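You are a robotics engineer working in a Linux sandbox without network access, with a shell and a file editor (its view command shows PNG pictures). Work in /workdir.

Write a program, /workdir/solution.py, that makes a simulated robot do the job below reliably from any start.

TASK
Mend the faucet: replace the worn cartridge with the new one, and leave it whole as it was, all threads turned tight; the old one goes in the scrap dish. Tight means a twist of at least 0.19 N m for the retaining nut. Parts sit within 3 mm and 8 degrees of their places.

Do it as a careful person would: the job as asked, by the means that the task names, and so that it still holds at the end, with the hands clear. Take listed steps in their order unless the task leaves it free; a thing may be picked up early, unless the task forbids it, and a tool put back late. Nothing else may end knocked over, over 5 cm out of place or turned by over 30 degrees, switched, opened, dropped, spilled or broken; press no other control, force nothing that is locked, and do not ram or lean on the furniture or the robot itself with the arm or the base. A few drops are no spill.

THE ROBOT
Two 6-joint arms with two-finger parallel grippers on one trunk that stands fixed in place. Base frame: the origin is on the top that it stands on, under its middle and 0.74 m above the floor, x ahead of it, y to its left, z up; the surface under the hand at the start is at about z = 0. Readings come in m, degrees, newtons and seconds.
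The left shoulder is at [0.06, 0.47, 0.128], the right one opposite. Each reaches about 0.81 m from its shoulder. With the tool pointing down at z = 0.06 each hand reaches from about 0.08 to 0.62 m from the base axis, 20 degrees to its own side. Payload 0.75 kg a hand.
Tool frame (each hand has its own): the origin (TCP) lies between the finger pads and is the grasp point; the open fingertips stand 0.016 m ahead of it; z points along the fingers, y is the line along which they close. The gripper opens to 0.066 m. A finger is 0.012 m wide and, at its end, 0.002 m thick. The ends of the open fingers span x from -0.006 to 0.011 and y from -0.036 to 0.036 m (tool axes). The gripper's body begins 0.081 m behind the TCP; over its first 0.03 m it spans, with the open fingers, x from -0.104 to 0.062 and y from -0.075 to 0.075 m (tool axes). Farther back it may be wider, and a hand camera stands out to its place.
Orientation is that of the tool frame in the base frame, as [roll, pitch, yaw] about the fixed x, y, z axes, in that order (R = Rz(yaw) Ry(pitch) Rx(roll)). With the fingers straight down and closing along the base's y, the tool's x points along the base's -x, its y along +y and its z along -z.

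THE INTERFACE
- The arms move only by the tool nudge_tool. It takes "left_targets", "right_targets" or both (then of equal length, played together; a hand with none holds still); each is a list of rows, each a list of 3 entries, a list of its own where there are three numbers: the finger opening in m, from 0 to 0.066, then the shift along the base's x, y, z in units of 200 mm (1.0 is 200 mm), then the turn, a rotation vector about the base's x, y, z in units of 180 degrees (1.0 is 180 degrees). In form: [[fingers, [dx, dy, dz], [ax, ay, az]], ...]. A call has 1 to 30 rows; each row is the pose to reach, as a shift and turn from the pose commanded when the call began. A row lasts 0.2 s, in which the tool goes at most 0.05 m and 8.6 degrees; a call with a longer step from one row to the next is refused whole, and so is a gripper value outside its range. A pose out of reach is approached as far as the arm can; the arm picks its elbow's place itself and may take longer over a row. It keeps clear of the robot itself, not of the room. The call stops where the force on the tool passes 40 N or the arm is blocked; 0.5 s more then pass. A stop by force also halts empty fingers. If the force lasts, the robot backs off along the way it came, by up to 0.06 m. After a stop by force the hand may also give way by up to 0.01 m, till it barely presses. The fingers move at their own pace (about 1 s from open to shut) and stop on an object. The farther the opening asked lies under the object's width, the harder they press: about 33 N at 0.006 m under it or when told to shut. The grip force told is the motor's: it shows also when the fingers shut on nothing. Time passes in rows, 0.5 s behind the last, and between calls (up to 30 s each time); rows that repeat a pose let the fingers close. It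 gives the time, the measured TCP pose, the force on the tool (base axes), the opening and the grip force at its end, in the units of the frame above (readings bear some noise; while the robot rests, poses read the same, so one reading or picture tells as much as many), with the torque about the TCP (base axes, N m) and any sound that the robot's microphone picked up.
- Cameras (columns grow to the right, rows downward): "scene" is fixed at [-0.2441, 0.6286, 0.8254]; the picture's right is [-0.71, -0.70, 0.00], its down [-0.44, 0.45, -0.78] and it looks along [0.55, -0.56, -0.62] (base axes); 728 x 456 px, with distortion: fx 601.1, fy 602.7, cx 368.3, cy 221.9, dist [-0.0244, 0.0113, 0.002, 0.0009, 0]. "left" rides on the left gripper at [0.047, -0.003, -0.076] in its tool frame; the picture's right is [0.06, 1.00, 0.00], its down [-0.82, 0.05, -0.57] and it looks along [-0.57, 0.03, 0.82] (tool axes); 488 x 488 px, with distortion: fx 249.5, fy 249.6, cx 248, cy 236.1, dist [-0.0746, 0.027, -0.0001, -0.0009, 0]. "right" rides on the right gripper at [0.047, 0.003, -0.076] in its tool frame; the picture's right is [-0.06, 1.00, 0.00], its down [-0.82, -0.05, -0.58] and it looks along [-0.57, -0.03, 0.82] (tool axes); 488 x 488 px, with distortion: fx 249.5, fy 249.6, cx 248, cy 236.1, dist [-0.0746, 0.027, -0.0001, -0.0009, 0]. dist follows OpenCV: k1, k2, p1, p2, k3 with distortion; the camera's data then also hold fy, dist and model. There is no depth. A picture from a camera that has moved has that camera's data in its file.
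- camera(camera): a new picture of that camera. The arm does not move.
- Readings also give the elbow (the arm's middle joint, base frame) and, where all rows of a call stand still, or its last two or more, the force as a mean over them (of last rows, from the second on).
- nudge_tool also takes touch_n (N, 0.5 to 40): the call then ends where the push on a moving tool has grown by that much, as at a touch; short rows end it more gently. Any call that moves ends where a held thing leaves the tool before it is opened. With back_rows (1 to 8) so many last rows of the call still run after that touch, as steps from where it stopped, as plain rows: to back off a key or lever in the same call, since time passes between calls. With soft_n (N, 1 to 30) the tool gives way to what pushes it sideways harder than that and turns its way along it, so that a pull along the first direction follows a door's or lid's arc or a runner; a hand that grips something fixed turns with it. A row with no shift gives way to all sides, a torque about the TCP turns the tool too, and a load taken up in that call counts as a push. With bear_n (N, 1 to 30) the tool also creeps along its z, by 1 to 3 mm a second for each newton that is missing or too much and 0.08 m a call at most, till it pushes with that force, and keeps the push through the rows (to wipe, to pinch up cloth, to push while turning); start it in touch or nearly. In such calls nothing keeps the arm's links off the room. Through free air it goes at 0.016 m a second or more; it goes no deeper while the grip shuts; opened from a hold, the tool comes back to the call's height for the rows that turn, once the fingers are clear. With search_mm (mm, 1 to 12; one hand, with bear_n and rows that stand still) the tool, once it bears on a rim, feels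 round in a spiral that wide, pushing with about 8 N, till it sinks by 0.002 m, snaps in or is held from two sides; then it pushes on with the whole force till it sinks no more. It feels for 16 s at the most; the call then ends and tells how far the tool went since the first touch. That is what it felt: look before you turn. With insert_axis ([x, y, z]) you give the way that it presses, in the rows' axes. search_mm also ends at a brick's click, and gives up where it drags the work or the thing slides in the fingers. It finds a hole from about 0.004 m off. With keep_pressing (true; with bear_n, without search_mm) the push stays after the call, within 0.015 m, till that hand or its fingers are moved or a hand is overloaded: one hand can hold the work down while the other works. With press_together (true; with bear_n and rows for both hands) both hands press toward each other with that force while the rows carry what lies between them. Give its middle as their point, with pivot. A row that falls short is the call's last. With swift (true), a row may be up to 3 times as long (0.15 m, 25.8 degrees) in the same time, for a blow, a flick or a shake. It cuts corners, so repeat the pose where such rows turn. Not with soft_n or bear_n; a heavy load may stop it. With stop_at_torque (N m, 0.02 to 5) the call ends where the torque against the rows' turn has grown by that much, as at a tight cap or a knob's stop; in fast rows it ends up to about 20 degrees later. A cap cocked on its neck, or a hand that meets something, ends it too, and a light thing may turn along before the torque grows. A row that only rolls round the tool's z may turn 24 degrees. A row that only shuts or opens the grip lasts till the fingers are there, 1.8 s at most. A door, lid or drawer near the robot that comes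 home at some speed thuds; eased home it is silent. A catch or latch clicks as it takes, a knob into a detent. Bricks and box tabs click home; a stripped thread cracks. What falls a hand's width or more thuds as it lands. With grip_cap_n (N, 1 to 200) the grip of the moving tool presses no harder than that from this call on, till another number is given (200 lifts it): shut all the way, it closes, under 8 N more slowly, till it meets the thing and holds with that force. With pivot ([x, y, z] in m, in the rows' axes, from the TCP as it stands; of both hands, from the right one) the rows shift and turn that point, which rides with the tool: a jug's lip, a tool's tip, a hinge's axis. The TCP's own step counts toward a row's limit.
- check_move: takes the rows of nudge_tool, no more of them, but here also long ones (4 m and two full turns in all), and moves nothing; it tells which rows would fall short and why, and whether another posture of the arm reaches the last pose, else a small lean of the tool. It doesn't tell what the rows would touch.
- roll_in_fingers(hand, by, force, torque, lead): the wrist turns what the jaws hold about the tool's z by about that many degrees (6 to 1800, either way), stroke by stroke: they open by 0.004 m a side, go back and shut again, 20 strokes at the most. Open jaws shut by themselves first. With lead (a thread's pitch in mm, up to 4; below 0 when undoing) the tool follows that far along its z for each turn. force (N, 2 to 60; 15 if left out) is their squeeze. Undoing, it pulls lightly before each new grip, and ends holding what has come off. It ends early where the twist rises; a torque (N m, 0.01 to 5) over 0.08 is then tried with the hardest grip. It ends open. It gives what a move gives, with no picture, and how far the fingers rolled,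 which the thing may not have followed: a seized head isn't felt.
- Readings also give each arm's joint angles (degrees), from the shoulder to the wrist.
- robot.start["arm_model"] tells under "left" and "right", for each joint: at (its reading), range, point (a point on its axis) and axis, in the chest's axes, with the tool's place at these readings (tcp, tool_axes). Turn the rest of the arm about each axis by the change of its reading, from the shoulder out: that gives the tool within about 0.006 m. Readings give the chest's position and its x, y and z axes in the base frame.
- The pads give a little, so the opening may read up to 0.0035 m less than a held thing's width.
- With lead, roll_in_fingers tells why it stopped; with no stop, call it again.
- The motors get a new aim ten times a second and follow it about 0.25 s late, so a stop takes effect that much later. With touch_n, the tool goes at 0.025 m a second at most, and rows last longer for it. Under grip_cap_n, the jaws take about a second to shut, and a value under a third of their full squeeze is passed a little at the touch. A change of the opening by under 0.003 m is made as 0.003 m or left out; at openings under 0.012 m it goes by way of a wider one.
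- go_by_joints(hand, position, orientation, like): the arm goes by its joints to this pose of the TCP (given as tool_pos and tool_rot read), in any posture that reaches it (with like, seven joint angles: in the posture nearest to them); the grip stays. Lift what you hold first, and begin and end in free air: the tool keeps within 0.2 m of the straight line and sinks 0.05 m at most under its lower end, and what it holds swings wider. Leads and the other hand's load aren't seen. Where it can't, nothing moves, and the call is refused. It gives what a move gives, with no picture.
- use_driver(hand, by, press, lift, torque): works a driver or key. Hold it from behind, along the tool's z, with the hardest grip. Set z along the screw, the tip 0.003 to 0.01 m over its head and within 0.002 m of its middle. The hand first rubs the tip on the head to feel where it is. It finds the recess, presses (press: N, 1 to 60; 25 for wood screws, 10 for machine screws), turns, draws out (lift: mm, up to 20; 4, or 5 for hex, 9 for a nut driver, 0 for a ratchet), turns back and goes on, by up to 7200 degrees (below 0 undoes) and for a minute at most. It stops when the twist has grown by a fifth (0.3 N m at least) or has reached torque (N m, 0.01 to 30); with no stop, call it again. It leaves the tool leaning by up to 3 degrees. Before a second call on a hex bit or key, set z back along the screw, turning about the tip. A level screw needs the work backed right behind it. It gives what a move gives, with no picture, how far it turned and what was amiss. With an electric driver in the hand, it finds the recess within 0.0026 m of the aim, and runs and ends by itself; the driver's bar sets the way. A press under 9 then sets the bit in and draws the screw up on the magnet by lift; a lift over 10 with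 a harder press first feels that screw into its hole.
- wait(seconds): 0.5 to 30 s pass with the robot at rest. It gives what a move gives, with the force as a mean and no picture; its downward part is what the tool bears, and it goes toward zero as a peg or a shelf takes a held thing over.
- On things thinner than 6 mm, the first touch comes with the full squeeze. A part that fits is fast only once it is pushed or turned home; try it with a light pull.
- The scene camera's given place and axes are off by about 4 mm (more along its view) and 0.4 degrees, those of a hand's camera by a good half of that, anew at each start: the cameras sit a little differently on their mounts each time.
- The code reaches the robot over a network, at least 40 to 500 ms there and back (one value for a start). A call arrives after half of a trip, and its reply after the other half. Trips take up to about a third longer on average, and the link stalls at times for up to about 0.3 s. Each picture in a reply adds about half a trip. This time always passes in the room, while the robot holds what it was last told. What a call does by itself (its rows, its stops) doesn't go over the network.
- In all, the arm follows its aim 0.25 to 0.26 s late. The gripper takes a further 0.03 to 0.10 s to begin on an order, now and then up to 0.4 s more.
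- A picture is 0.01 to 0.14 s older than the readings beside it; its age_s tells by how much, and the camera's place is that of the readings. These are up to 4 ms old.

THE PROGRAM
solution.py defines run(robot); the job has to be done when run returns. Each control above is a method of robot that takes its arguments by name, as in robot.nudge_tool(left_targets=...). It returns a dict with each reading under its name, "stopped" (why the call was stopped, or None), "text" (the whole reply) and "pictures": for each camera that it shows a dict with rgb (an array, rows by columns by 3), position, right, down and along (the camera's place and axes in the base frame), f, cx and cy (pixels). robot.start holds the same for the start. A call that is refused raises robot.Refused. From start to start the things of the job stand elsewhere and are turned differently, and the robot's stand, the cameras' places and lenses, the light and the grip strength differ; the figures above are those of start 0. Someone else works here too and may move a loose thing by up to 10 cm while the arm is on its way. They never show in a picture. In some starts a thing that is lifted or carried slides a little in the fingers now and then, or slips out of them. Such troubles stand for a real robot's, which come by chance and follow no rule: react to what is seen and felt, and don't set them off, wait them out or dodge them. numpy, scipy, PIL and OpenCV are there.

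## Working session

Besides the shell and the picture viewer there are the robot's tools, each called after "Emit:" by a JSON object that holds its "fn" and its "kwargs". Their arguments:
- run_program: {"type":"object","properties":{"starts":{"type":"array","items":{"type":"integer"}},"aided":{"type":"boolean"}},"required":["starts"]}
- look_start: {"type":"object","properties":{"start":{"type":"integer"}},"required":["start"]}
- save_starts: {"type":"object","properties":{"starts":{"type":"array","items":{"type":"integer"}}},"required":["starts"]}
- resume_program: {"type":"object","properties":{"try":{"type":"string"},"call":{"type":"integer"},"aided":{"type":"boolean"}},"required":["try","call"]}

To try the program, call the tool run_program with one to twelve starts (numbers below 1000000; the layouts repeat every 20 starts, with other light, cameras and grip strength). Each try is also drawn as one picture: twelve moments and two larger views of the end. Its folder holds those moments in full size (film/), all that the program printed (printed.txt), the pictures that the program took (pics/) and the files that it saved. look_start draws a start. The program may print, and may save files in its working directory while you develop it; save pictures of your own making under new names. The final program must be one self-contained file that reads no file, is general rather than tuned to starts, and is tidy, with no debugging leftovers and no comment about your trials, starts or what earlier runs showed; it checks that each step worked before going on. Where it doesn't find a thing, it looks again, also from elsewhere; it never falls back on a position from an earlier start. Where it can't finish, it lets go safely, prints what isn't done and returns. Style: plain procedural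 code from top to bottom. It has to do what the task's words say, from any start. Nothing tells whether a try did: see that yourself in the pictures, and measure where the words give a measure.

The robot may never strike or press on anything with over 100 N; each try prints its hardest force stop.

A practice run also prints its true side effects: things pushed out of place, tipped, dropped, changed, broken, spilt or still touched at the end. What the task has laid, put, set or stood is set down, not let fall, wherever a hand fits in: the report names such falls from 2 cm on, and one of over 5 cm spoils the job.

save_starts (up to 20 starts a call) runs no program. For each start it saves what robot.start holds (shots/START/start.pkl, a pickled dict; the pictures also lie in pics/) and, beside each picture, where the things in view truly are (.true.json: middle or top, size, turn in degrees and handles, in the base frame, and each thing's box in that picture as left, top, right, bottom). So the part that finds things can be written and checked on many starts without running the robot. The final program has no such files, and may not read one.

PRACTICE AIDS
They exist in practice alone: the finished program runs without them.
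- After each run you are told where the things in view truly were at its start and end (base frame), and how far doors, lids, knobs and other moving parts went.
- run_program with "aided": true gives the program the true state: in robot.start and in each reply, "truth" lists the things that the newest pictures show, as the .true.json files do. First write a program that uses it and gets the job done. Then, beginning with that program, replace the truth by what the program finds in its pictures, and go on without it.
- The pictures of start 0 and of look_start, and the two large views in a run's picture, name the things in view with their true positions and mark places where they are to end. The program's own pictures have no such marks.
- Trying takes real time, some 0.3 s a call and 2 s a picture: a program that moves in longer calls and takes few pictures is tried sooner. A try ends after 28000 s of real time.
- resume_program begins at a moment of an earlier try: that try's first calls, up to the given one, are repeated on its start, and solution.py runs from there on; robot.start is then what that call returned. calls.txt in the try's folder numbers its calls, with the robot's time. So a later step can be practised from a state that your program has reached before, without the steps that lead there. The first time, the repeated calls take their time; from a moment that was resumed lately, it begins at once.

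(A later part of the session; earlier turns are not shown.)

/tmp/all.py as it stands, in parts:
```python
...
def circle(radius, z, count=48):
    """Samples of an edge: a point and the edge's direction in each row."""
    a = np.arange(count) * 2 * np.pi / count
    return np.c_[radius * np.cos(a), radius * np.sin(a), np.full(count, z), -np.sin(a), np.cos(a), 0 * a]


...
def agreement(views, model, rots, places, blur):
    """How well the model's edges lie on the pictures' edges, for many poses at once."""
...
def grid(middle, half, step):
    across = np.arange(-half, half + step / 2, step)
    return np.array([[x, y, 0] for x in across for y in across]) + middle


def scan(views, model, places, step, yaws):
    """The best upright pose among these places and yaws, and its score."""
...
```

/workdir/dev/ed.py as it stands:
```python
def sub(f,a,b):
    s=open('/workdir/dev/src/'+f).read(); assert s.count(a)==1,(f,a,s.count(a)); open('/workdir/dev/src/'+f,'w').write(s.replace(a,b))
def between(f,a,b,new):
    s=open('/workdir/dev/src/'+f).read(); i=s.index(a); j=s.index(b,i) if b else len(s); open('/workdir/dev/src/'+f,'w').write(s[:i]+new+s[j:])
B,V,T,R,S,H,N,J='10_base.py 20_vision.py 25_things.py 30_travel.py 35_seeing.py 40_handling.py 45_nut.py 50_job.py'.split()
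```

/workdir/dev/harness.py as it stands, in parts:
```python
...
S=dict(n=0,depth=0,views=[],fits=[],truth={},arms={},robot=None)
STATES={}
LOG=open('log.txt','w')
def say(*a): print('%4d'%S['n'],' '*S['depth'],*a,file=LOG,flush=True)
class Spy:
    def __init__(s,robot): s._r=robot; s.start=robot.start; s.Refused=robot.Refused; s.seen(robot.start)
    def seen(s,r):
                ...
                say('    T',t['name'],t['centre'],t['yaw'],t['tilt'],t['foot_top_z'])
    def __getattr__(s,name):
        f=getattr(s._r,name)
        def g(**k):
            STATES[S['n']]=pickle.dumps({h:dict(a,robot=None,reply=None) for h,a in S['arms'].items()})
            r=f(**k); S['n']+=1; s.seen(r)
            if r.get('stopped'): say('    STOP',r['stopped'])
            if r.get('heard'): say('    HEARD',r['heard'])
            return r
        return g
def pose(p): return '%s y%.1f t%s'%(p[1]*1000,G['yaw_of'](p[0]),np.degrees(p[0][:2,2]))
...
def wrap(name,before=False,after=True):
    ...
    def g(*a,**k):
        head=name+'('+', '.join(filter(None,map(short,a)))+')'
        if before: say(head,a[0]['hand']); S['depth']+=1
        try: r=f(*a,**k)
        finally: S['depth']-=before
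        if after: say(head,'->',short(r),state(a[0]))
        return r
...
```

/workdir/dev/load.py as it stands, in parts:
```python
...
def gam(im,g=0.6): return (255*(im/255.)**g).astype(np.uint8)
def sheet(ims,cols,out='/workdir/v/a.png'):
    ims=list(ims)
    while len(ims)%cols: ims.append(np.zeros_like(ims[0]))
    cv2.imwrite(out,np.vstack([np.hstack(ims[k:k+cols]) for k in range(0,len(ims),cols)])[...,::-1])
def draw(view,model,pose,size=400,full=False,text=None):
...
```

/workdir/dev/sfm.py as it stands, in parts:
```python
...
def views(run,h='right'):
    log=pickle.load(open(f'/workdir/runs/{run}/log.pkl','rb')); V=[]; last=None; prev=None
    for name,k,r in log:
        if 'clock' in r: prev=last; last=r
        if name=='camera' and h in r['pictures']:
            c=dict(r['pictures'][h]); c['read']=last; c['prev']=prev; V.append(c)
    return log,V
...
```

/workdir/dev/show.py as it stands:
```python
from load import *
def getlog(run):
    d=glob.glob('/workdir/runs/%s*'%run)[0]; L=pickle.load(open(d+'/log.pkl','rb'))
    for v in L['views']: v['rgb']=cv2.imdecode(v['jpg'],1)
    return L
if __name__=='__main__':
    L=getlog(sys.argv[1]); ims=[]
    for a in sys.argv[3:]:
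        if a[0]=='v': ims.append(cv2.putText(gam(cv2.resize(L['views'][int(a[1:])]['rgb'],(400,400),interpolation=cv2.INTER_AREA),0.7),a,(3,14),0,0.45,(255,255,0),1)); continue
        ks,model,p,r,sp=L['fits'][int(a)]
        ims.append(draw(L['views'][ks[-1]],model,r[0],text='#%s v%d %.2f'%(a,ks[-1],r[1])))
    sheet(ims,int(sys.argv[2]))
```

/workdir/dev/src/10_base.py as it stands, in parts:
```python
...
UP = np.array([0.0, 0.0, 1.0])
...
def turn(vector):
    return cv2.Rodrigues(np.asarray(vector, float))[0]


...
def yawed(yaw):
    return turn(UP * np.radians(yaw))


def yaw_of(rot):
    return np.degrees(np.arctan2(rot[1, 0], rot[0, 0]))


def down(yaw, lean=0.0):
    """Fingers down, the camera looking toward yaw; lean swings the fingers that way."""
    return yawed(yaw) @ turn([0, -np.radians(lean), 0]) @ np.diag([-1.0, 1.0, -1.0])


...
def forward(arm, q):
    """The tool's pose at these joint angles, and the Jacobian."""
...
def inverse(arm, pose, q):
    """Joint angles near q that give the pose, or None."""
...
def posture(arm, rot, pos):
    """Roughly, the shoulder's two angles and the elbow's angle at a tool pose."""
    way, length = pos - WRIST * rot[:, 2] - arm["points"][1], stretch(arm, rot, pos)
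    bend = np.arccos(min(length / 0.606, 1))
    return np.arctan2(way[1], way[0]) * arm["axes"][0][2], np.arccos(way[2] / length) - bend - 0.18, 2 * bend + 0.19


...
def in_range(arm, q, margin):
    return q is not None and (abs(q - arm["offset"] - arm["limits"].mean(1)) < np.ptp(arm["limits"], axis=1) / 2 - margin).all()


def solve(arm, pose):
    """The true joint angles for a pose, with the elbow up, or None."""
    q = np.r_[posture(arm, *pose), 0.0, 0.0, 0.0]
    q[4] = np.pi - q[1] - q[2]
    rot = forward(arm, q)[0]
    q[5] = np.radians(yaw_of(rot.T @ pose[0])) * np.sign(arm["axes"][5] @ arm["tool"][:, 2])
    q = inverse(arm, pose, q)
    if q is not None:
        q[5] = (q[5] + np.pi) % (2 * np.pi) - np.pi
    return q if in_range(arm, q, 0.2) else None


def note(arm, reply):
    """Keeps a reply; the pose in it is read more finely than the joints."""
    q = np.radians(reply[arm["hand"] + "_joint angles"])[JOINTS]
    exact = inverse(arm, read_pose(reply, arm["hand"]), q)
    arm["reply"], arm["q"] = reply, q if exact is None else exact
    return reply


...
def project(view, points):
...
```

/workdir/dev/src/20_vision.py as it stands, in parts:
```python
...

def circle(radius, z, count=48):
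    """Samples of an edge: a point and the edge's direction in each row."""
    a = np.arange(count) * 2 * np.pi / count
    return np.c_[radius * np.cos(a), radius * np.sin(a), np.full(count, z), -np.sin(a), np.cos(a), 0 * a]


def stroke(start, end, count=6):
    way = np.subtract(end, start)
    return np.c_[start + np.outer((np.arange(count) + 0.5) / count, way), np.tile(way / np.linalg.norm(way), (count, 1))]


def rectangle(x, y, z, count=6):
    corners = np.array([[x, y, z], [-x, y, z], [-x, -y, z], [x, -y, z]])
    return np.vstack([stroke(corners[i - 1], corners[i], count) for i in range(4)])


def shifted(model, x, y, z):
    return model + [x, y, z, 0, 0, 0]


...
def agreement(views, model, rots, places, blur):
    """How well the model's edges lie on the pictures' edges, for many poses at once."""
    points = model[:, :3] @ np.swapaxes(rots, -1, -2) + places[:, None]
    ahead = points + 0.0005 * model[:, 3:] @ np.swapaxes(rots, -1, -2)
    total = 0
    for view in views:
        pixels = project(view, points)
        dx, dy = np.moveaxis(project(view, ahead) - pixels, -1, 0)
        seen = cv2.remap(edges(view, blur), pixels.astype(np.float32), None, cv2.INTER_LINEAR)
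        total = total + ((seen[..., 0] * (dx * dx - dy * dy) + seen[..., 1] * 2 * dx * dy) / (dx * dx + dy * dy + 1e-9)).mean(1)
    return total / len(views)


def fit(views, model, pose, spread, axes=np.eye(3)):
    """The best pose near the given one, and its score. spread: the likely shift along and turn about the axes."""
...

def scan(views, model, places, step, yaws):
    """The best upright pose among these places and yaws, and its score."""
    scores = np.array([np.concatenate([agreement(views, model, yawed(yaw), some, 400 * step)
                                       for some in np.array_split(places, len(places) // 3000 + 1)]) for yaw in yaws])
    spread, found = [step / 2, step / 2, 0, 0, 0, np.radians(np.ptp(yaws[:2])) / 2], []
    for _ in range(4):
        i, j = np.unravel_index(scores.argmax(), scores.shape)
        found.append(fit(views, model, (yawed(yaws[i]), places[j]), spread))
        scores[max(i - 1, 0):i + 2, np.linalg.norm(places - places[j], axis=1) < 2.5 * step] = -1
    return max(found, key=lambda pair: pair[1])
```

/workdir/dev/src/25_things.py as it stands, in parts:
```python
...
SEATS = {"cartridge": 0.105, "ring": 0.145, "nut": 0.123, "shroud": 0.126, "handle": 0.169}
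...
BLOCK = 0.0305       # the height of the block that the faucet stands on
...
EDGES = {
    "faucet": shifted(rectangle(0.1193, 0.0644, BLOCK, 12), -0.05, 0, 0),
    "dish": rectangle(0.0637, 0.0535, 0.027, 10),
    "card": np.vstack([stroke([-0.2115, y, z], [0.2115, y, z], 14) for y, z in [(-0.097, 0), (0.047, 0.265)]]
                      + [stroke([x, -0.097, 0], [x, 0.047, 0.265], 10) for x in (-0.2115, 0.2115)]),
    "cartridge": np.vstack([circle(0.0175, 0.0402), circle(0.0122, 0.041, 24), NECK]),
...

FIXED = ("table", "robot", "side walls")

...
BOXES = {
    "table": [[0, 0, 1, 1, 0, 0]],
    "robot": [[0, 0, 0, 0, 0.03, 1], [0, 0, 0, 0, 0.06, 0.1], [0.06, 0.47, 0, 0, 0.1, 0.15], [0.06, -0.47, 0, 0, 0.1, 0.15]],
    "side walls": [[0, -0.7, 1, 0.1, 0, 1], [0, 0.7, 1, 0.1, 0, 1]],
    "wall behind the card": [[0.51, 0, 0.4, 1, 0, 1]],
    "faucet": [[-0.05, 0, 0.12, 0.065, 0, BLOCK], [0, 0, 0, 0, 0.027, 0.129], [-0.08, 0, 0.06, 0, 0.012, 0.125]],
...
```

```bash
cd /workdir; for s in 115 120; do echo == $s; grep -B9 -A24 "!! Mishap" runs/035_start$s/log.txt | grep -v "fit#" | cut -c1-170; done
```

```text
== 115
 369    settle([ 298.1 -442.8   22.2] y-112.7 t[0. 0.]) ->  [ 297.7 -443.2   22.7] y-113.0 t[-0.4 -0.1] F[ 0.9 -1.6 -1.7] Mz 0.01 w 65.7
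 370        T chrome shroud [0.298, -0.432, 0.017] -111.0 0 [0.0, 0.034]
 370    fingers(0) -> 0.0578 [ 297.3 -441.9   22.9] y-112.6 t[-0.4 -0.2] F[2.1 0.7 0.2] Mz 0.01 w 57.8
 372        H chrome shroud below TCP 33.1 tilt 5 z 0.0 w 59.2 
 372    lift_clear(table) ->  [ 298.2 -441.1   54.1] y-112.7 t[-0.2 -0.4] F[ 0.3 -1.6 -5.4] Mz 0.03 w 59.2
 372   mount() right
 373        H chrome shroud below TCP 42.8 tilt 0 z 0.0 w 0.0 SLID
 373        STOP stopped in row 1 (right hand): the held thing left the tool; the commanded pose is now the measured one
 373  !! Mishap: the shroud slipped in the fingers.
 373  recover(shroud) right
 373   free_hand() right
 375    fingers(0.066) -> 0.066 [ 303.5 -442.4   57.4] y-113.6 t[ 2.  -0.6] F[ 6.6  0.1 -0.9] Mz 0.02 w 66.0
 376   search(shroud, False) right
 378    travel([ 298.6 -441.6  260. ] y-133.2 t[0. 0.]) ->  [ 302.9 -441.9  258.7] y-133.4 t[ 1.2 -0.5] F[-3.1 -0.4 -3.2] Mz 0.06 w 66.0
 380    travel([ 298.6 -441.6  260. ] y156.8 t[0. 0.]) ->  [ 298.4 -443.1  259. ] y156.2 t[-0.1 -1. ] F[-2.5 -1.5 -4.2] Mz 0.08 w 66.0
 382    travel([ 298.6 -441.6  260. ] y86.8 t[0. 0.]) ->  [ 297.6 -440.3  260.1] y86.8 t[-0.4  0. ] F[0.3 1.6 0. ] Mz 0.04 w 66.0
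 383      scan#68 v[67, 68, 69] 40 0.89 [ 305.2 -442.5    1.8] y-112.7 t[0. 0.] 0.4s
 383  put_on(shroud) right
 383   pick(shroud) right
 385    travel([ 305.2 -442.5   73.8] y-112.7 t[0. 0.]) ->  [ 302.6 -441.4   75.3] y-112.5 t[0.5 0.3] F[-0.4  1.   3.4] Mz -0.07 w 66.0
 386      SIGHT shroud  1 True 0.74
 389      SIGHT shroud  2 True 0.82
 390    settle([ 304.7 -442.6   22.1] y-112.7 t[0. 0.]) ->  [ 304.9 -442.4   21.8] y-112.7 t[-0.1  0.5] F[-4.6  0.5  1.5] Mz -0.04 w 66.0
 391    fingers(0) -> 0.0572 [ 305.1 -442.3   21.7] y-112.6 t[0.  0.4] F[-2.2 -0.4  2.8] Mz -0.05 w 57.2
 393        H chrome shroud below TCP 5.0 tilt 0 z 0.03 w 57.2 
 393    lift_clear(table) ->  [ 304.7 -442.9   52. ] y-112.8 t[0.4 0.3] F[ 0.4 -0.2 -6.2] Mz 0.00 w 57.2
 393   mount() right
 395        H chrome shroud below TCP 9.7 tilt 4 z 0.203 w 57.1 SLID
 395    travel([153.6 -95.8 231.8] y-96.9 t[-0.1  0.4]) ->  [154.5 -95.6 231.7] y-96.6 t[ 0.3 -0.1] F[-1.2 -9.  -4.7] Mz 0.04 w 57.1
== 120
 225      SIGHT cartridge  2 True 0.99
 230    settle([328.5 -11.5  80.7] y-64.9 t[0. 0.]) ->  [328.5  -9.5  83.6] y-65.1 t[-0.   0.6] F[2.4 2.7 2. ] Mz -0.04 w 40.0
 231    fingers(0) -> 0.007 [328.  -10.1  82. ] y-65.1 t[-0.1  0.5] F[0.8 1.3 2.3] Mz -0.01 w 7.0
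 233        H new cartridge below TCP 39.7 tilt 1 z 0.022 w 7.0 
 233    lift_clear(table) ->  [327.9 -10.6 104.7] y-65.1 t[-0.5 -0.3] F[-0.4 -0.8 -6.3] Mz 0.07 w 7.0
 233   mount() right
 234        T new cartridge [0.31, -0.007, 0.042] -65.0 0 [0.0, 0.084]
 234        STOP stopped in row 7 (right hand): the held thing left the tool; the commanded pose is now the measured one
 234  !! Mishap: the cartridge slipped in the fingers.
 234  recover(cartridge) right
 234   free_hand() right
 236    fingers(0.066) -> 0.0659 [329.   -9.2 217. ] y-65.0 t[2.8 5.5] F[11.1 17.   6.7] Mz 0.02 w 65.9
 237   search(cartridge, False) right
 239    travel([ 317.2 -100.6  260. ] y-80.4 t[0. 0.]) ->  [317.1 -99.  263.1] y-80.3 t[0.5 0.4] F[ 7.8 11.9  6.4] Mz -0.10 w 65.9
 241    travel([ 317.2 -100.6  260. ] y-150.4 t[0. 0.]) ->  [ 318.9 -103.3  269.2] y-150.6 t[ 0.8 -1.3] F[-2.8 -5.8 -3.4] Mz 0.15 w 65.9
 244    travel([ 317.2 -100.6  260. ] y139.6 t[0. 0.]) ->  [ 316.5 -100.4  263.2] y139.6 t[-1.  -1.3] F[ 8.9 13.7  7.3] Mz 0.14 w 65.9
 245      scan#44 v[49, 50, 51] 64 0.99 [320.4 -13.9   1.3] y-64.6 t[0. 0.] 1.5s
 245  put_on(cartridge) right
 245   pick(cartridge) right
 247    travel([320.4 -13.9 123.3] y-64.6 t[0. 0.]) ->  [319.7 -17.1 130.9] y-64.7 t[0.7 1.8] F[2.2 1.8 3.8] Mz 0.14 w 40.0
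 248      SIGHT cartridge  1 True 1.08
 251      SIGHT cartridge  2 True 1.01
 255    settle([320.1 -13.7  80.9] y-66.5 t[0. 0.]) ->  [319.9 -13.8  81. ] y-66.4 t[-0.1  0.1] F[ -8.  -13.5  -1.7] Mz 0.10 w 40.0
 256    fingers(0) -> 0.007 [320.1 -13.3  80.9] y-66.5 t[-0.3 -0.3] F[ -7.2 -11.1  -0.3] Mz 0.01 w 7.0
 258        H new cartridge below TCP 38.9 tilt 1 z 0.024 w 7.0 
 258    lift_clear(table) ->  [320.  -13.5 105.9] y-66.5 t[-0.7 -1.1] F[-0.2 -0.1 -6.6] Mz 0.10 w 7.0
 258   mount() right
 260    travel([197.9 -46.9 232.2] y-61.6 t[-0.2 -0.3]) ->  [199.2 -43.2 231.1] y-61.9 t[-0.1 -0.6] F[ 5.  13.2  4.9] Mz 0.13 w 7.0
```

```bash
cd /workdir; grep -l "left the tool" runs/*/log.txt; grep -B12 -A3 "left the tool" runs/028_start108/log.txt | cut -c1-170 | head -40; grep -h SLID runs/03[125]*/log.txt | awk '{print $3,$4,$7,$9}' | sort | awk '{k=$1" "$2; a[k]=a[k]" "$3"/"$4} END{for(k in a) print k,a[k]}'
```

```text
runs/028_start104/log.txt
runs/028_start108/log.txt
runs/029_start104/log.txt
runs/029_start111/log.txt
runs/030_start104/log.txt
runs/032_start116/log.txt
runs/032_start119/log.txt
runs/035_start115/log.txt
runs/035_start120/log.txt
 118    fingers(0) -> 0.0498 [184.1 -54.9 149.3] y98.8 t[ 0.1 -0.3] F[ 0.1  0.2 -1.1] Mz -0.21 w 49.8
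 119        T retaining nut [0.184, -0.056, 0.145] 62.0 0 [0.128, 0.162]
 119    roll(-0.4363) -> True [183.7 -53.9 150.3] y-81.8 t[ 0.1 -0. ] F[-1.1 -1.5 -1.2] Mz -0.11 w 49.8
 120        T retaining nut [0.184, -0.056, 0.155] 62.0 1 [0.138, 0.172]
 121        T retaining nut [0.184, -0.056, 0.146] 62.0 0 [0.129, 0.162]
 122   fingers(0) -> 0.0498 [183.4 -54.1 150.6] y-81.7 t[-0.  -0.1] F[0.2 1.4 1.3] Mz 0.03 w 49.8
 123     fit#17 v[18] 80 0.70 [183.9 -52.7 127.8] y-115.0 t[0. 0.] d [-0.   1.7  0.2] -0.0
 124       H retaining nut below TCP 5.6 tilt 0 z 0.211 w 49.8 
 124   lift_clear(faucet) -> True [183.5 -53.8 232.6] y-81.7 t[-0.1 -0.4] F[-2.5 -6.9 -5.2] Mz -0.06 w 49.8
 124  park() right
 124   set_down([ 500.  -460.     0.2] y88.0 t[0. 0.]) right
 125        T retaining nut [0.347, -0.142, 0.017] 28.0 0 [0.0, 0.033]
 125        STOP stopped in row 7 (right hand): the held thing left the tool; the commanded pose is now the measured one
 125        HEARD thud
 125    travel([ 499.9 -458.6   52.9] y121.3 t[-0.1  0.1]) -> False [ 319.  -118.7  234.8] y-125.2 t[-0.1 -0.2] F[2.3 4.3 2. ] Mz 0.00 w 0.0
 126  park() right
new cartridge  29.3/0
chrome shroud  -0.9/2 0.8/0 10.6/0 2.6/0 42.8/0 6.2/1 7.3/0 9.2/0 9.7/4
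pressure ring  0.5/16 0.5/17 13.7/0 15.2/1 16.5/0 16.8/2 17.7/0 8.2/1 9.1/1
retaining nut  1.5/1 1.8/0 10.8/0 10.9/1 15.5/0 2.2/4 20.4/0 6.5/1 7.3/0 8.0/2 9.7/1
faucet handle  -0.7/1 -1.1/1 -4.4/1 1.7/1 5.4/1
worn cartridge  35.0/1 44.5/1 45.4/0
```

```bash
cd /workdir/dev; python - <<'E'
s=open('harness.py').read()
s=s.replace("""            r=f(**k); S['n']+=1; s.seen(r)
""","""            r=s.fault(k) if name=='nudge_tool' and FAULTS else None
            if r is None: r=f(**k)
            S['n']+=1; s.seen(r)
""")
s=s.replace("""    def __getattr__(s,name):""","""    def fault(s,k):
        h='right' if 'right_targets' in k else 'left'; a=S['arms'][h]; rows=k[h+'_targets']
        if not a['held']: S['way']=0; return
        name,way,when=FAULTS[0]
        if a['held']!=name or len(k)>1 or when not in S['phase']: return
        steps=S.get('way',0)+np.cumsum(0.2*np.linalg.norm(np.diff([[0,0,0]]+[r[1] for r in rows],axis=0),axis=1)); S['way']=steps[-1]
        if steps[-1]<way or len(rows)<4: return
        i=min(int(np.argmax(steps>=way)),25); FAULTS.pop(0); rows=[list(r) for r in (rows+rows[-1:]*4)[:i+4]]
        for r in rows[i:i+3]: r[0]=min(0.066,a['width']+0.009)
        rot0,pos0,_=G['forward'](a,a['aim']); r=s._r.nudge_tool(**{h+'_targets':rows}); s.seen(r)
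        R,p=G['read_pose'](r,h); d=(p-pos0)/0.2-rows[-1][1]; t=G['turn_between'](R,G['turn'](np.pi*np.array(rows[-1][2]))@rot0)/np.pi
        r=dict(s._r.nudge_tool(**{h+'_targets':[[0,d.tolist(),t.tolist()]]*6})); S['n']+=1
        r['stopped']='injected slip of the '+name; return r
    def __getattr__(s,name):""")
s=s.replace("STATES={}\n","STATES={}\nFAULTS=[]\nS['phase']=[]\n")
s=s.replace("""        try: r=f(*a,**k)
        finally: S['depth']-=before""","""        S['phase'].append(name)
        try: r=f(*a,**k)
        finally: S['depth']-=before; S['phase'].pop()""")
open('harness.py','w').write(s)
E
cd ..; cat > solution.py <<'E'
import sys; sys.path.insert(0,'/workdir/dev')
import harness as H, numpy as np
G=H.G
def job(robot):
    rng=np.random.default_rng(int(abs(robot.start['right_tool_pos'][1])*1e4))
    right,left=G['make_arm'](robot,'right'),G['make_arm'](robot,'left')
    G['swing'](left,G['own_side'](left,*G['HOME'])); right['stack']=dict(G['SEATS']); views=G['survey'](right)
    G['spot'](right,views,'faucet',(0.22,-0.07),0.16); G['spot'](right,views,'dish',(0.3,-0.33),0.16); G['spot'](right,views,'card',(0.5,-0.03),0.16)
    right["things"]["wall behind the card"] = np.eye(3), right["things"]["card"][1]
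    for name in ('handle','shroud','nut','ring','cartridge'):
        H.FAULTS[:]=[(name,rng.uniform(0.01,0.2),'park')]
        try: G['take_off'](right,name)
        except RuntimeError as e:
            p=G['tool'](right)[1]; right['held']=None; right['things'].pop(name,None); G['fingers'](right,0.066)
            G['move'](right,G['raised'](G['tool'](right),max(0,0.26-p[2])))
            t=[t for k,t in H.S['truth'].items() if name in k and 'new' not in k]
            print(name,np.round(p,2),t and (t[0]['centre'],t[0]['tilt'],t[0]['foot_top_z']))
    for v in G['SURVEY'][:8]: G['swing'](right,G['own_side'](right,*v)); G['look'](right)
def run(robot): H.run(robot,job)
E
```

```text
(no output)
```

Emit:
{"fn": "run_program", "kwargs": {"starts": [124,125,126,127,128,129], "aided": true}}

```text
start 124: the program ran to its end; ended at 346 s after 211 calls; force stops 0; side effects: mixer worn was dropped, not set down; mixer nut was dropped, not set down; mixer shroud was dropped, not set down; mixer handle was dropped, not set down; picture: runs/036_start124/film.png
truly, at the start (base frame, m): faucet body middle [0.224, 0.029, 0.065], turned -162.0 degrees; new cartridge middle [0.253, 0.204, 0.042], turned -69.0 degrees; chrome shroud middle [0.177, 0.014, 0.143], turned -162.0 degrees; faucet handle middle [0.204, 0.022, 0.189], turned -162.0 degrees; scrap dish top [0.282, -0.329, 0.004], turned -91.0 degrees; scrap dish middle [0.282, -0.329, 0.014], turned -91.0 degrees; faucet leaflet middle [0.515, -0.004, 0.133], turned -88.0 degrees
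truly, at the end (base frame, m): faucet body middle [0.224, 0.027, 0.065], turned -161.0 degrees; new cartridge middle [0.253, 0.204, 0.042], turned -69.0 degrees; pressure ring middle [0.189, -0.086, 0.004], turned 141.0 degrees; chrome shroud middle [0.031, -0.118, 0.017], turned 31.0 degrees; retaining nut middle [0.204, -0.316, 0.017], turned -37.0 degrees; faucet handle middle [0.231, -0.138, 0.01], turned 151.0 degrees; worn cartridge middle [0.141, -0.117, 0.018], turned -3.0 degrees; scrap dish top [0.292, -0.33, 0.004], turned -93.0 degrees; scrap dish middle [0.292, -0.33, 0.014], turned -93.0 degrees; faucet leaflet middle [0.515, -0.004, 0.133], turned -88.0 degrees
handle [ 0.2 -0.2  0.2] ([0.221, -0.133, 0.019], 0, [0.0, 0.039])
shroud [ 0.2 -0.1  0.2] ([0.031, -0.118, 0.017], 0, [0.0, 0.034])
nut [ 0.2 -0.2  0.2] ([0.204, -0.316, 0.017], 180, [0.0, 0.033])
ring [ 0.2 -0.1  0.2] ([0.189, -0.086, 0.004], 180, [0.0, 0.008])
cartridge [ 0.2 -0.2  0.2] ([0.141, -0.117, 0.018], 90, [-0.01, 0.045])
calls 211 real 364 s

start 125: the program ran to its end; ended at 295 s after 180 calls; force stops 0; side effects: none; picture: runs/036_start125/film.png
truly, at the start (base frame, m): faucet body middle [0.2, -0.072, 0.065], turned -69.0 degrees; new cartridge middle [0.281, 0.153, 0.042], turned -69.0 degrees; chrome shroud middle [0.219, -0.118, 0.143], turned -69.0 degrees; retaining nut middle [0.219, -0.118, 0.14], turned -69.0 degrees; faucet handle middle [0.208, -0.091, 0.189], turned -69.0 degrees; worn cartridge middle [0.219, -0.118, 0.147], turned -69.0 degrees; scrap dish top [0.259, -0.388, 0.004], turned -70.0 degrees; scrap dish middle [0.259, -0.388, 0.014], turned -70.0 degrees
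truly, at the end (base frame, m): faucet body middle [0.2, -0.072, 0.065], turned -69.0 degrees; new cartridge middle [0.281, 0.153, 0.042], turned -69.0 degrees; chrome shroud middle [0.206, -0.12, 0.167], turned -91.0 degrees; retaining nut middle [0.219, -0.118, 0.14], turned -69.0 degrees; faucet handle middle [0.397, -0.136, 0.039], turned 169.0 degrees; scrap dish top [0.259, -0.388, 0.004], turned -70.0 degrees; scrap dish middle [0.259, -0.388, 0.014], turned -70.0 degrees; faucet leaflet middle [0.492, -0.059, 0.133], turned -95.0 degrees
handle [ 0.2 -0.2  0.2] ([0.397, -0.136, 0.039], 38, [-0.004, 0.083])
shroud [ 0.1 -0.2  0.2] ([0.206, -0.12, 0.167], 35, [0.133, 0.201])
nut [ 0.2 -0.1  0.2] ([0.219, -0.118, 0.14], 0, [0.123, 0.156])
ring [ 0.2 -0.1  0.2] ([0.219, -0.119, 0.149], 0, [0.145, 0.153])
cartridge [ 0.2 -0.1  0.2] ([0.219, -0.118, 0.147], 0, [0.105, 0.189])
calls 180 real 323 s

start 126: the program ran to its end; ended at 284 s after 149 calls; force stops 0; side effects: mixer handle was dropped, not set down; mixer shroud was dropped, not set down; mixer nut was dropped, not set down; picture: runs/036_start126/film.png
truly, at the start (base frame, m): faucet body middle [0.164, -0.033, 0.065], turned -105.0 degrees; new cartridge middle [0.307, 0.22, 0.042], turned -75.0 degrees; chrome shroud middle [0.151, -0.081, 0.143], turned -105.0 degrees; faucet handle middle [0.158, -0.053, 0.189], turned -105.0 degrees; worn cartridge middle [0.151, -0.081, 0.147], turned -105.0 degrees; scrap dish top [0.312, -0.345, 0.004], turned -109.0 degrees; scrap dish middle [0.312, -0.345, 0.014], turned -109.0 degrees
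truly, at the end (base frame, m): faucet body middle [0.164, -0.033, 0.065], turned -105.0 degrees; new cartridge middle [0.307, 0.22, 0.042], turned -75.0 degrees; pressure ring middle [0.256, -0.157, 0.004], turned 177.0 degrees; chrome shroud middle [0.294, 0.061, 0.029], turned 155.0 degrees; retaining nut middle [0.285, -0.09, 0.017], turned -164.0 degrees; faucet handle middle [-0.015, -0.331, 0.012], turned 119.0 degrees; worn cartridge middle [0.141, -0.09, 0.161], turned -95.0 degrees; scrap dish top [0.312, -0.345, 0.004], turned -109.0 degrees; faucet leaflet middle [0.552, -0.025, 0.133], turned -87.0 degrees; scrap dish middle [0.312, -0.345, 0.014], turned -109.0 degrees
handle [ 0.3 -0.2  0.2] ([-0.015, -0.331, 0.012], 84, [-0.011, 0.035])
shroud [ 0.2 -0.1  0.2] ([0.294, 0.061, 0.029], 90, [-0.012, 0.07])
nut [ 0.3 -0.2  0.2] ([0.285, -0.09, 0.017], 0, [0.0, 0.033])
ring [ 0.3 -0.2  0.1] ([0.256, -0.157, 0.004], 0, [0.0, 0.008])
cartridge [ 0.1 -0.2  0.2] ([0.141, -0.09, 0.161], 23, [0.112, 0.21])
FAILED TypeError("unsupported operand type(s) for -: 'NoneType' and 'float'")
calls 149 real 284 s

start 127: the program ran to its end; ended at 141 s after 83 calls; force stops 0; side effects: none; picture: runs/036_start127/film.png
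truly, at the start (base frame, m): faucet body middle [0.203, 0.03, 0.065], turned -72.0 degrees; new cartridge middle [0.238, 0.203, 0.042], turned -81.0 degrees; chrome shroud middle [0.218, -0.018, 0.143], turned -72.0 degrees; retaining nut middle [0.218, -0.018, 0.14], turned -72.0 degrees; faucet handle middle [0.209, 0.009, 0.189], turned -72.0 degrees; worn cartridge middle [0.218, -0.018, 0.147], turned -72.0 degrees; scrap dish top [0.284, -0.336, 0.004], turned -87.0 degrees; faucet leaflet middle [0.505, -0.026, 0.133], turned -86.0 degrees; scrap dish middle [0.284, -0.336, 0.014], turned -87.0 degrees
truly, at the end (base frame, m): faucet body middle [0.203, 0.03, 0.065], turned -72.0 degrees; new cartridge middle [0.238, 0.203, 0.042], turned -81.0 degrees; chrome shroud middle [0.218, -0.03, 0.169], turned -68.0 degrees; retaining nut middle [0.218, -0.018, 0.14], turned -72.0 degrees; faucet handle middle [0.368, -0.212, 0.014], turned -161.0 degrees; worn cartridge middle [0.218, -0.018, 0.147], turned -72.0 degrees; scrap dish top [0.284, -0.336, 0.004], turned -87.0 degrees; scrap dish middle [0.284, -0.336, 0.014], turned -87.0 degrees; faucet leaflet middle [0.505, -0.026, 0.133], turned -86.0 degrees
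handle [ 0.3 -0.1  0.2] ([0.368, -0.212, 0.014], 173, [-0.011, 0.038])
shroud [ 0.2 -0.1  0.2] ([0.218, -0.03, 0.169], 34, [0.133, 0.204])
nut [ 0.2 -0.   0.3] ([0.218, -0.018, 0.14], 0, [0.123, 0.156])
ring [ 0.2 -0.   0.3] ([0.218, -0.018, 0.149], 0, [0.145, 0.153])
cartridge [ 0.2 -0.   0.3] ([0.218, -0.018, 0.147], 0, [0.105, 0.189])
calls 83 real 117 s

start 128: the program ran to its end; ended at 256 s after 149 calls; force stops 0; side effects: mixer worn was dropped, not set down; mixer shroud was dropped, not set down; mixer handle was dropped, not set down; mixer nut was dropped, not set down; picture: runs/036_start128/film.png
truly, at the start (base frame, m): faucet body middle [0.205, -0.01, 0.065], turned -115.0 degrees; new cartridge middle [0.262, 0.234, 0.042], turned -96.0 degrees; chrome shroud middle [0.184, -0.055, 0.143], turned -115.0 degrees; faucet handle middle [0.196, -0.029, 0.189], turned -115.0 degrees; worn cartridge middle [0.184, -0.055, 0.147], turned -115.0 degrees; scrap dish top [0.3, -0.323, 0.004], turned -123.0 degrees; scrap dish middle [0.3, -0.323, 0.014], turned -123.0 degrees
truly, at the end (base frame, m): faucet body middle [0.205, -0.01, 0.065], turned -115.0 degrees; new cartridge middle [0.262, 0.234, 0.042], turned -96.0 degrees; pressure ring middle [0.198, -0.109, 0.037], turned -120.0 degrees; chrome shroud middle [0.022, -0.229, 0.026], turned -123.0 degrees; retaining nut middle [0.184, -0.236, 0.017], turned 66.0 degrees; faucet handle middle [-0.001, -0.242, 0.01], turned 33.0 degrees; worn cartridge middle [0.094, 0.01, 0.042], turned 70.0 degrees; scrap dish top [0.3, -0.323, 0.004], turned -123.0 degrees; faucet leaflet middle [0.483, 0.001, 0.133], turned -80.0 degrees; scrap dish middle [0.3, -0.323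, 0.014], turned -123.0 degrees
handle [ 0.1 -0.2  0.2] ([0.004, -0.23, 0.01], 30, [-0.029, 0.049])
shroud [ 0.1 -0.1  0.2] ([0.022, -0.229, 0.026], 20, [-0.004, 0.055])
nut [ 0.2 -0.2  0.2] ([0.184, -0.236, 0.017], 180, [0.0, 0.033])
ring [ 0.2 -0.2  0.2] ([0.198, -0.109, 0.037], 0, [0.033, 0.041])
cartridge [ 0.1 -0.1  0.2] ([0.094, 0.01, 0.042], 0, [0.0, 0.084])
FAILED TypeError("unsupported operand type(s) for -: 'NoneType' and 'float'")
calls 149 real 226 s

start 129: the program ran to its end; ended at 374 s after 181 calls; force stops 0; side effects: none; picture: runs/036_start129/film.png
truly, at the start (base frame, m): faucet body middle [0.175, -0.061, 0.065], turned -108.0 degrees; new cartridge middle [0.208, 0.238, 0.042], turned -62.0 degrees; chrome shroud middle [0.16, -0.109, 0.143], turned -108.0 degrees; faucet handle middle [0.169, -0.081, 0.189], turned -108.0 degrees; worn cartridge middle [0.16, -0.109, 0.147], turned -108.0 degrees; scrap dish top [0.242, -0.327, 0.004], turned -64.0 degrees; scrap dish middle [0.242, -0.327, 0.014], turned -64.0 degrees; faucet leaflet middle [0.437, -0.009, 0.133], turned -90.0 degrees
truly, at the end (base frame, m): faucet body middle [0.175, -0.061, 0.065], turned -108.0 degrees; new cartridge middle [0.208, 0.238, 0.042], turned -62.0 degrees; chrome shroud middle [0.154, -0.119, 0.168], turned -102.0 degrees; retaining nut middle [0.16, -0.109, 0.14], turned -108.0 degrees; faucet handle middle [-0.039, -0.256, 0.014], turned -5.0 degrees; scrap dish top [0.242, -0.327, 0.004], turned -64.0 degrees; scrap dish middle [0.242, -0.327, 0.014], turned -64.0 degrees; faucet leaflet middle [0.437, -0.009, 0.133], turned -90.0 degrees
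handle [ 0.1 -0.3  0.2] ([-0.039, -0.256, 0.014], 173, [-0.011, 0.038])
shroud [ 0.1 -0.2  0.2] ([0.154, -0.119, 0.168], 34, [0.134, 0.203])
nut [ 0.2 -0.1  0.2] ([0.16, -0.109, 0.14], 0, [0.123, 0.156])
ring [ 0.2 -0.1  0.2] ([0.16, -0.109, 0.149], 0, [0.145, 0.153])
cartridge [ 0.2 -0.1  0.2] ([0.16, -0.109, 0.147], 0, [0.105, 0.189])
calls 181 real 354 s
```

```bash
cd /workdir/dev; cat > t4.py <<'E'
from show import *
ims=[]
def crop(run,name,n=2):
    L=getlog(run); T=L['views'][-1]['truth']; t=[t for k,t in T.items() if name in k and 'new' not in k][0]; c=np.array(t['centre'])+[0.003,0,0]
    cand=[]
    for v in L['views'][10:]:
        u=[u for k,u in v['truth'].items() if name in k and 'new' not in k]
        if not u or np.linalg.norm(np.subtract(u[0]['centre'],t['centre']))>0.003: continue
        uv=project(v,c); d=np.linalg.norm(v['pos']-c)
        if (uv>30).all() and (uv<458).all() and not (uv[1]>200 and abs(uv[0]-244)>90 and uv[1]<400): cand.append((d,v,uv))
    for d,v,uv in sorted(cand,key=lambda x:x[0])[:n]:
        half=0.065/d*250; s=260/(2*half)
        ims.append(cv2.putText(gam(cv2.warpAffine(v['rgb'],np.array([[s,0,130-s*uv[0]],[0,s,130-s*uv[1]]]),(260,260),flags=cv2.INTER_CUBIC),0.7),'%s %s %d'%(run[-3:],name,t['tilt']),(3,14),0,0.45,(255,255,0),1))
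for r,n in [(124,'nut'),(124,'cartridge'),(124,'handle'),(124,'ring'),(125,'shroud'),(125,'handle'),(126,'shroud'),(126,'cartridge'),(127,'handle'),(128,'nut'),(128,'cartridge'),(129,'shroud')]: crop('036_start%d'%r,n)
sheet(ims,6)
E
python t4.py; tail -12 ../runs/036_start126/log.txt | cut -c1-150
```

```text
    for v in G['SURVEY'][:8]: G['swing'](right,G['own_side'](right,*v)); G['look'](right)
                              ~~~~~~~~~~^^^^^^^^^^^^^^^^^^^^^^^^^^^^^^^
  File "/workdir/dev/src/35_seeing.py", line 20, in swing
    play(arm, sweep(arm, joints(arm), solve(arm, pose)))
              ~~~~~^^^^^^^^^^^^^^^^^^^^^^^^^^^^^^^^^^^^
  File "/workdir/dev/src/10_base.py", line 238, in sweep
    poses = [forward(arm, q) for q in np.linspace(start, end, 9)]
                                      ~~~~~~~~~~~^^^^^^^^^^^^^^^
    delta = np.subtract(stop, start, dtype=type(dt))
TypeError: unsupported operand type(s) for -: 'NoneType' and 'float'
```

View /workdir/v/a.png

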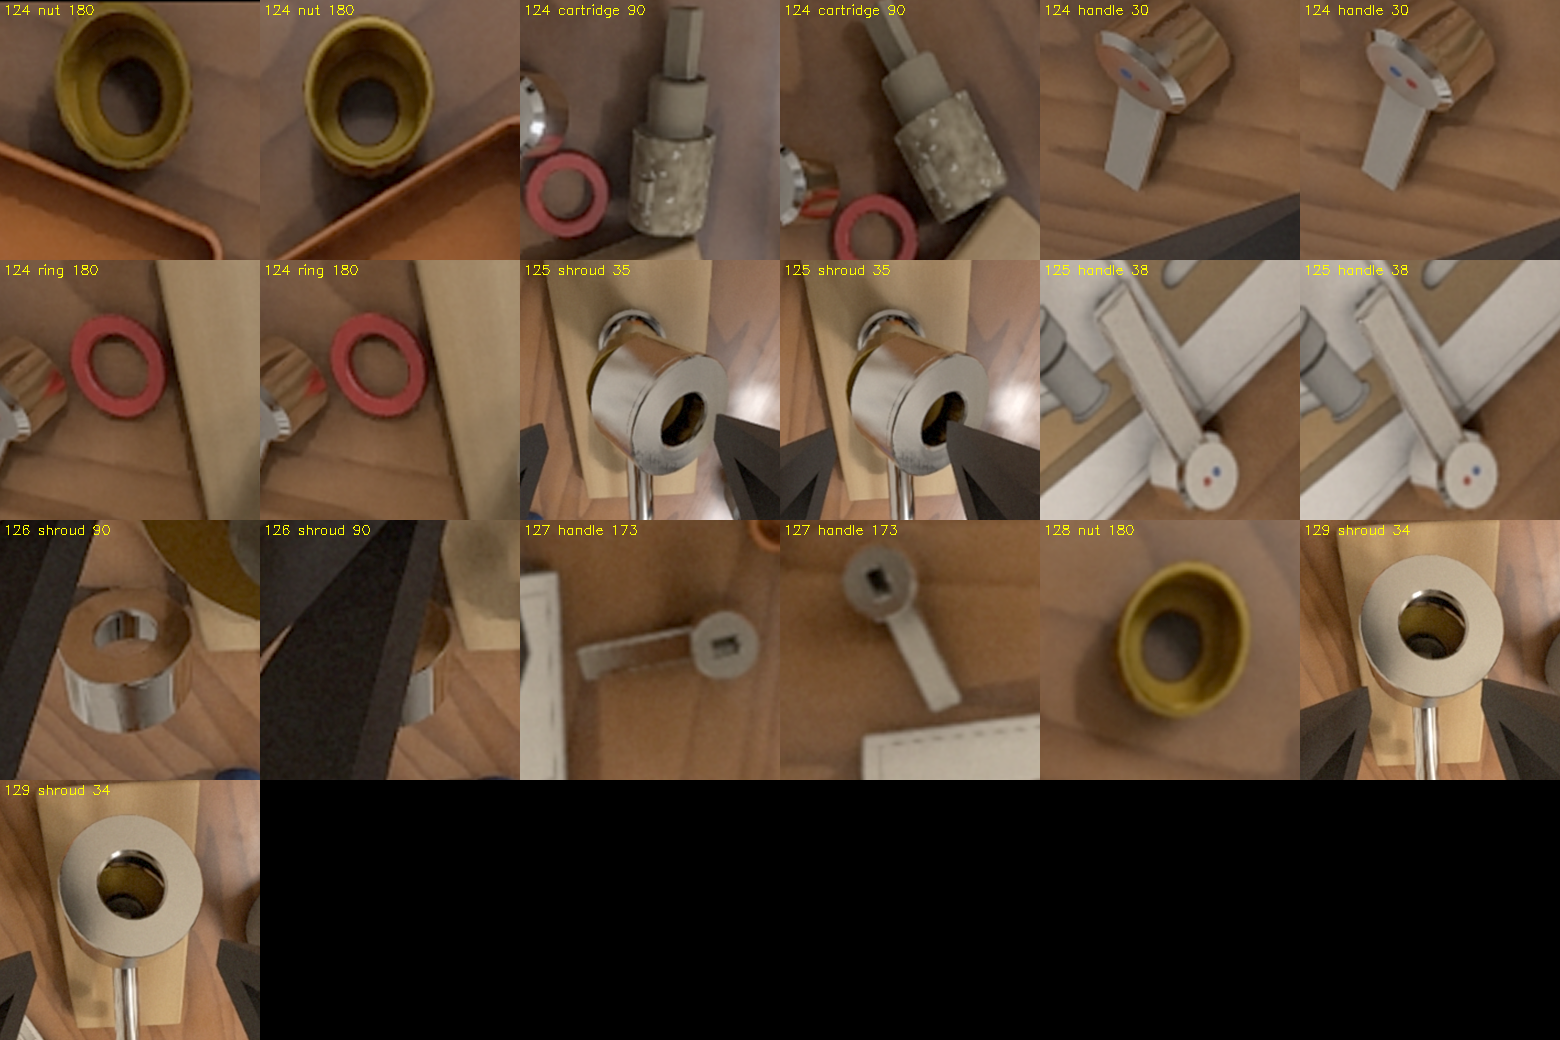

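```bash
cd /workdir/dev; rm -rf src_v2; cp -r src src_v2; python - <<'E'
from ed import *
sub(B,'''def down(yaw, lean=0.0):''','''def tilt_of(rot):
    return np.degrees(np.arccos(np.clip(rot[2, 2], -1, 1)))


def down(yaw, lean=0.0):''')
between(B,'def solve','def note','''def solve(arm, pose):
    """The true joint angles for a pose, with the elbow up and the wrist bent down, or None."""
    q = np.r_[posture(arm, *pose), 0.0, 0.0, 0.0]
    rot, _, jacobian = forward(arm, q)
    (x, y, z), axes = rot.T @ pose[0][:, 2], rot.T @ jacobian[3:]
    q[3:5] = np.arctan2(y * axes[1, 4], x * axes[1, 4]) * axes[2, 3], np.arctan2(np.hypot(x, y), z)
    q[5] = np.radians(yaw_of(forward(arm, q)[0].T @ pose[0])) * axes[2, 5]
    q = inverse(arm, pose, q)
    return q if in_range(arm, q, 0.15) and q[4] > 0.25 else None


''')
between(V,'def circle','def rectangle','''def circle(radius, z, count=48):
    """Samples of an edge, in each row a point, the edge's direction and how far it lies aside as a round side's outline."""
    a = np.arange(count) * 2 * np.pi / count
    return np.c_[radius * np.cos(a), radius * np.sin(a), np.full(count, z), -np.sin(a), np.cos(a), 0 * a, 0 * a]


def stroke(start, end, count=6, aside=0.0):
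    way = np.subtract(end, start)
    return np.c_[start + np.outer((np.arange(count) + 0.5) / count, way), np.tile([*way / np.linalg.norm(way), aside], (count, 1))]


def outline(radius, foot, top, count):
    return np.vstack([stroke([0, 0, foot], [0, 0, top], count, side * radius) for side in (1, -1)])


''')
sub(V,'model + [x, y, z, 0, 0, 0]','model + [x, y, z, 0, 0, 0, 0]')
between(V,'''    points = model[:, :3] @ np.swapaxes''','''        seen = cv2.remap''','''    middles = model[:, :3] @ np.swapaxes(rots, -1, -2) + places[:, None]
    points, ways, total = middles, model[:, 3:6] @ np.swapaxes(rots, -1, -2), 0
    for view in views:
        if model[:, 6].any():
            aside = np.cross(ways, middles - view["pos"])
            points = middles + aside * model[:, 6:] / np.linalg.norm(aside, axis=2, keepdims=True)
        pixels = project(view, points)
        dx, dy = np.moveaxis(project(view, points + 0.0005 * ways) - pixels, -1, 0)
''')
between(V,'def scan',None,'''def scan(views, model, places, step, yaws, tilt=0, loose=False):
    """The best pose with this tilt among these places and yaws, and its score; if loose, any height and tilt near them."""
    rots = [yawed(yaw) @ turn([0, np.radians(tilt), 0]) for yaw in yaws]
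    scores = np.array([np.concatenate([agreement(views, model, rot, some, 400 * step)
                                       for some in np.array_split(places, len(places) // 1000 + 1)]) for rot in rots])
    spread, found = [step / 2, step / 2, step * loose, 0.1 * loose, 0.1 * loose, np.radians(np.ptp(yaws[:2])) / 2], []
    for _ in range(4):
        i, j = np.unravel_index(scores.argmax(), scores.shape)
        found.append(fit(views, model, (rots[i], places[j]), spread))
        scores[max(i - 1, 0):i + 2, np.linalg.norm(places - places[j], axis=1) < 2.5 * step] = -1
    return max(found, key=lambda pair: pair[1])
''')
sub(T,'''FIXED = (''','''# The edges of parts that have fallen over, by their tilt.
FALLEN = {
    ("cartridge", 90): np.vstack([circle(0.0175, 0, 16), circle(0.0175, 0.04, 24), circle(0.012, 0.0596, 16),
                                  outline(0.0175, 0, 0.04, 16), outline(0.012, 0.041, 0.0596, 8), outline(0.0055, 0.062, 0.084, 8)]),
    ("nut", 90): np.vstack([circle(0.025, 0, 32), circle(0.025, 0.0325, 32), outline(0.025, 0, 0.0325, 16)]),
    ("nut", 180): np.vstack([circle(0.0255, 0), circle(0.0222, 0, 32), circle(0.0127, 0.031, 24)]),
    ("shroud", 90): np.vstack([circle(0.0295, 0, 32), circle(0.0295, 0.033, 32), outline(0.0295, 0, 0.033, 16)]),
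    ("shroud", 180): np.vstack([circle(0.029, 0), circle(0.0135, 0.032, 32)])}

FIXED = (''')
E
cat > t5.py <<'E'
from show import *
def trial(run,name,ks,half=0.15,off=(0.04,-0.03),step=0.004):
    L=getlog('036_start%d'%run); arm=L['arms']['right']; views=[L['views'][k] for k in ks]; t=[t for k,t in views[-1]['truth'].items() if name in k and 'new' not in k][0]
    c=np.array(t['centre']); places=grid([c[0]+off[0],c[1]+off[1],arm['table']],half,step); rot,pos=arm['things']['faucet']
    places[(abs((places - pos) @ rot + [0.05, 0, 0])[:, :2] < [0.12, 0.065]).all(1), 2] += BLOCK
    col=np.vstack([grid(pos+UP*(SEATS[name]+h),0.016,step) for h in np.arange(0,0.04,step)])
    r,h=BOXES[name][0][4],BOXES[name][-1][5]; out=[]
    for tilt in (0,-28,90,180):
        model=FALLEN.get((name,tilt),EDGES[name] if tilt<45 else None)
        if model is None: continue
        a=np.radians(tilt); t0=time.time(); P=places+UP*(r*abs(np.sin(a))+h*max(0,-np.cos(a)))
        if tilt<45: P=np.vstack([P,col])
        yaws=np.arange(0,360,8 if name=='handle' else 12) if tilt%180 or name=='handle' else np.arange(0,180,30) if name=='cartridge' else np.zeros(1)
        p,s=scan(views,model[::2],P,step,yaws,tilt,tilt==-28); mid=p[1]+p[0][:,2]*h/2
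        print(run,name,'true',t['tilt'],'| tilt',tilt,'%.2f'%s,'fit %.0f'%tilt_of(p[0]),np.round(1000*(mid-c)),'%.0fs'%(time.time()-t0)); out.append((s,p,model))
    s,p,model=max(out,key=lambda o:o[0]); v=min(views,key=lambda v:np.linalg.norm(project(v,p[1])-[244,150])); return draw(v,model,p,260,text='%d %s %.2f'%(run,name,s))
if __name__=='__main__':
    ims=[]
    for run,name,ks in [(124,'nut',[-8,-7,-1]),(124,'cartridge',[-4,-3,-2]),(124,'handle',[-4,-3,-1]),(124,'ring',[-4,-3,-2]),(125,'shroud',[-4,-3,-1]),(127,'shroud',[-4,-3,-2]),(129,'shroud',[-4,-3,-2]),(125,'handle',[-6,-5,-2])]: ims.append(trial(run,name,ks))
    sheet(ims,4)
E
python t5.py
```

```text
124 nut true 180 | tilt 0 0.67 fit 0 [-6. -1.  5.] 0s
124 nut true 180 | tilt -28 0.75 fit 26 [-6.  3.  0.] 2s
124 nut true 180 | tilt 90 0.40 fit 90 [-3. -1. 15.] 4s
124 nut true 180 | tilt 180 1.04 fit 180 [-9. -3.  5.] 0s
124 cartridge true 90 | tilt 0 0.28 fit 0 [-2. 14. 30.] 1s
124 cartridge true 90 | tilt -28 0.70 fit 58 [139. 127.  22.] 4s
124 cartridge true 90 | tilt 90 0.70 fit 90 [-6. -3.  9.] 4s
124 handle true 30 | tilt 0 0.59 fit 0 [-26.   7.  15.] 5s
124 handle true 30 | tilt -28 1.07 fit 29 [-29.   9.  18.] 5s
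124 ring true 180 | tilt 0 1.25 fit 0 [-7. -3.  6.] 0s
124 ring true 180 | tilt -28 1.21 fit 10 [-7. -2.  5.] 2s
125 shroud true 35 | tilt 0 0.31 fit 0 [  14.   -8. -115.] 0s
125 shroud true 35 | tilt -28 1.00 fit 37 [-4.  6.  3.] 2s
125 shroud true 35 | tilt 90 0.49 fit 90 [ -70.  116. -102.] 4s
125 shroud true 35 | tilt 180 0.26 fit 180 [  13.   -9. -115.] 0s
127 shroud true 34 | tilt 0 0.26 fit 0 [ -10.    3. -123.] 0s
127 shroud true 34 | tilt -28 0.30 fit 29 [   3.  -51. -139.] 2s
127 shroud true 34 | tilt 90 0.37 fit 90 [-111.   38. -141.] 4s
127 shroud true 34 | tilt 180 0.25 fit 180 [  35.  -36. -123.] 0s
129 shroud true 34 | tilt 0 0.28 fit 0 [ -1. -10.   0.] 0s
129 shroud true 34 | tilt -28 0.82 fit 37 [ 2. -5.  3.] 2s
129 shroud true 34 | tilt 90 0.34 fit 90 [  10.    6. -106.] 4s
129 shroud true 34 | tilt 180 0.33 fit 180 [  95.   96. -119.] 0s
125 handle true 38 | tilt 0 0.81 fit 0 [-30.  10. -15.] 5s
125 handle true 38 | tilt -28 0.89 fit 37 [-26.  12. -11.] 5s
```

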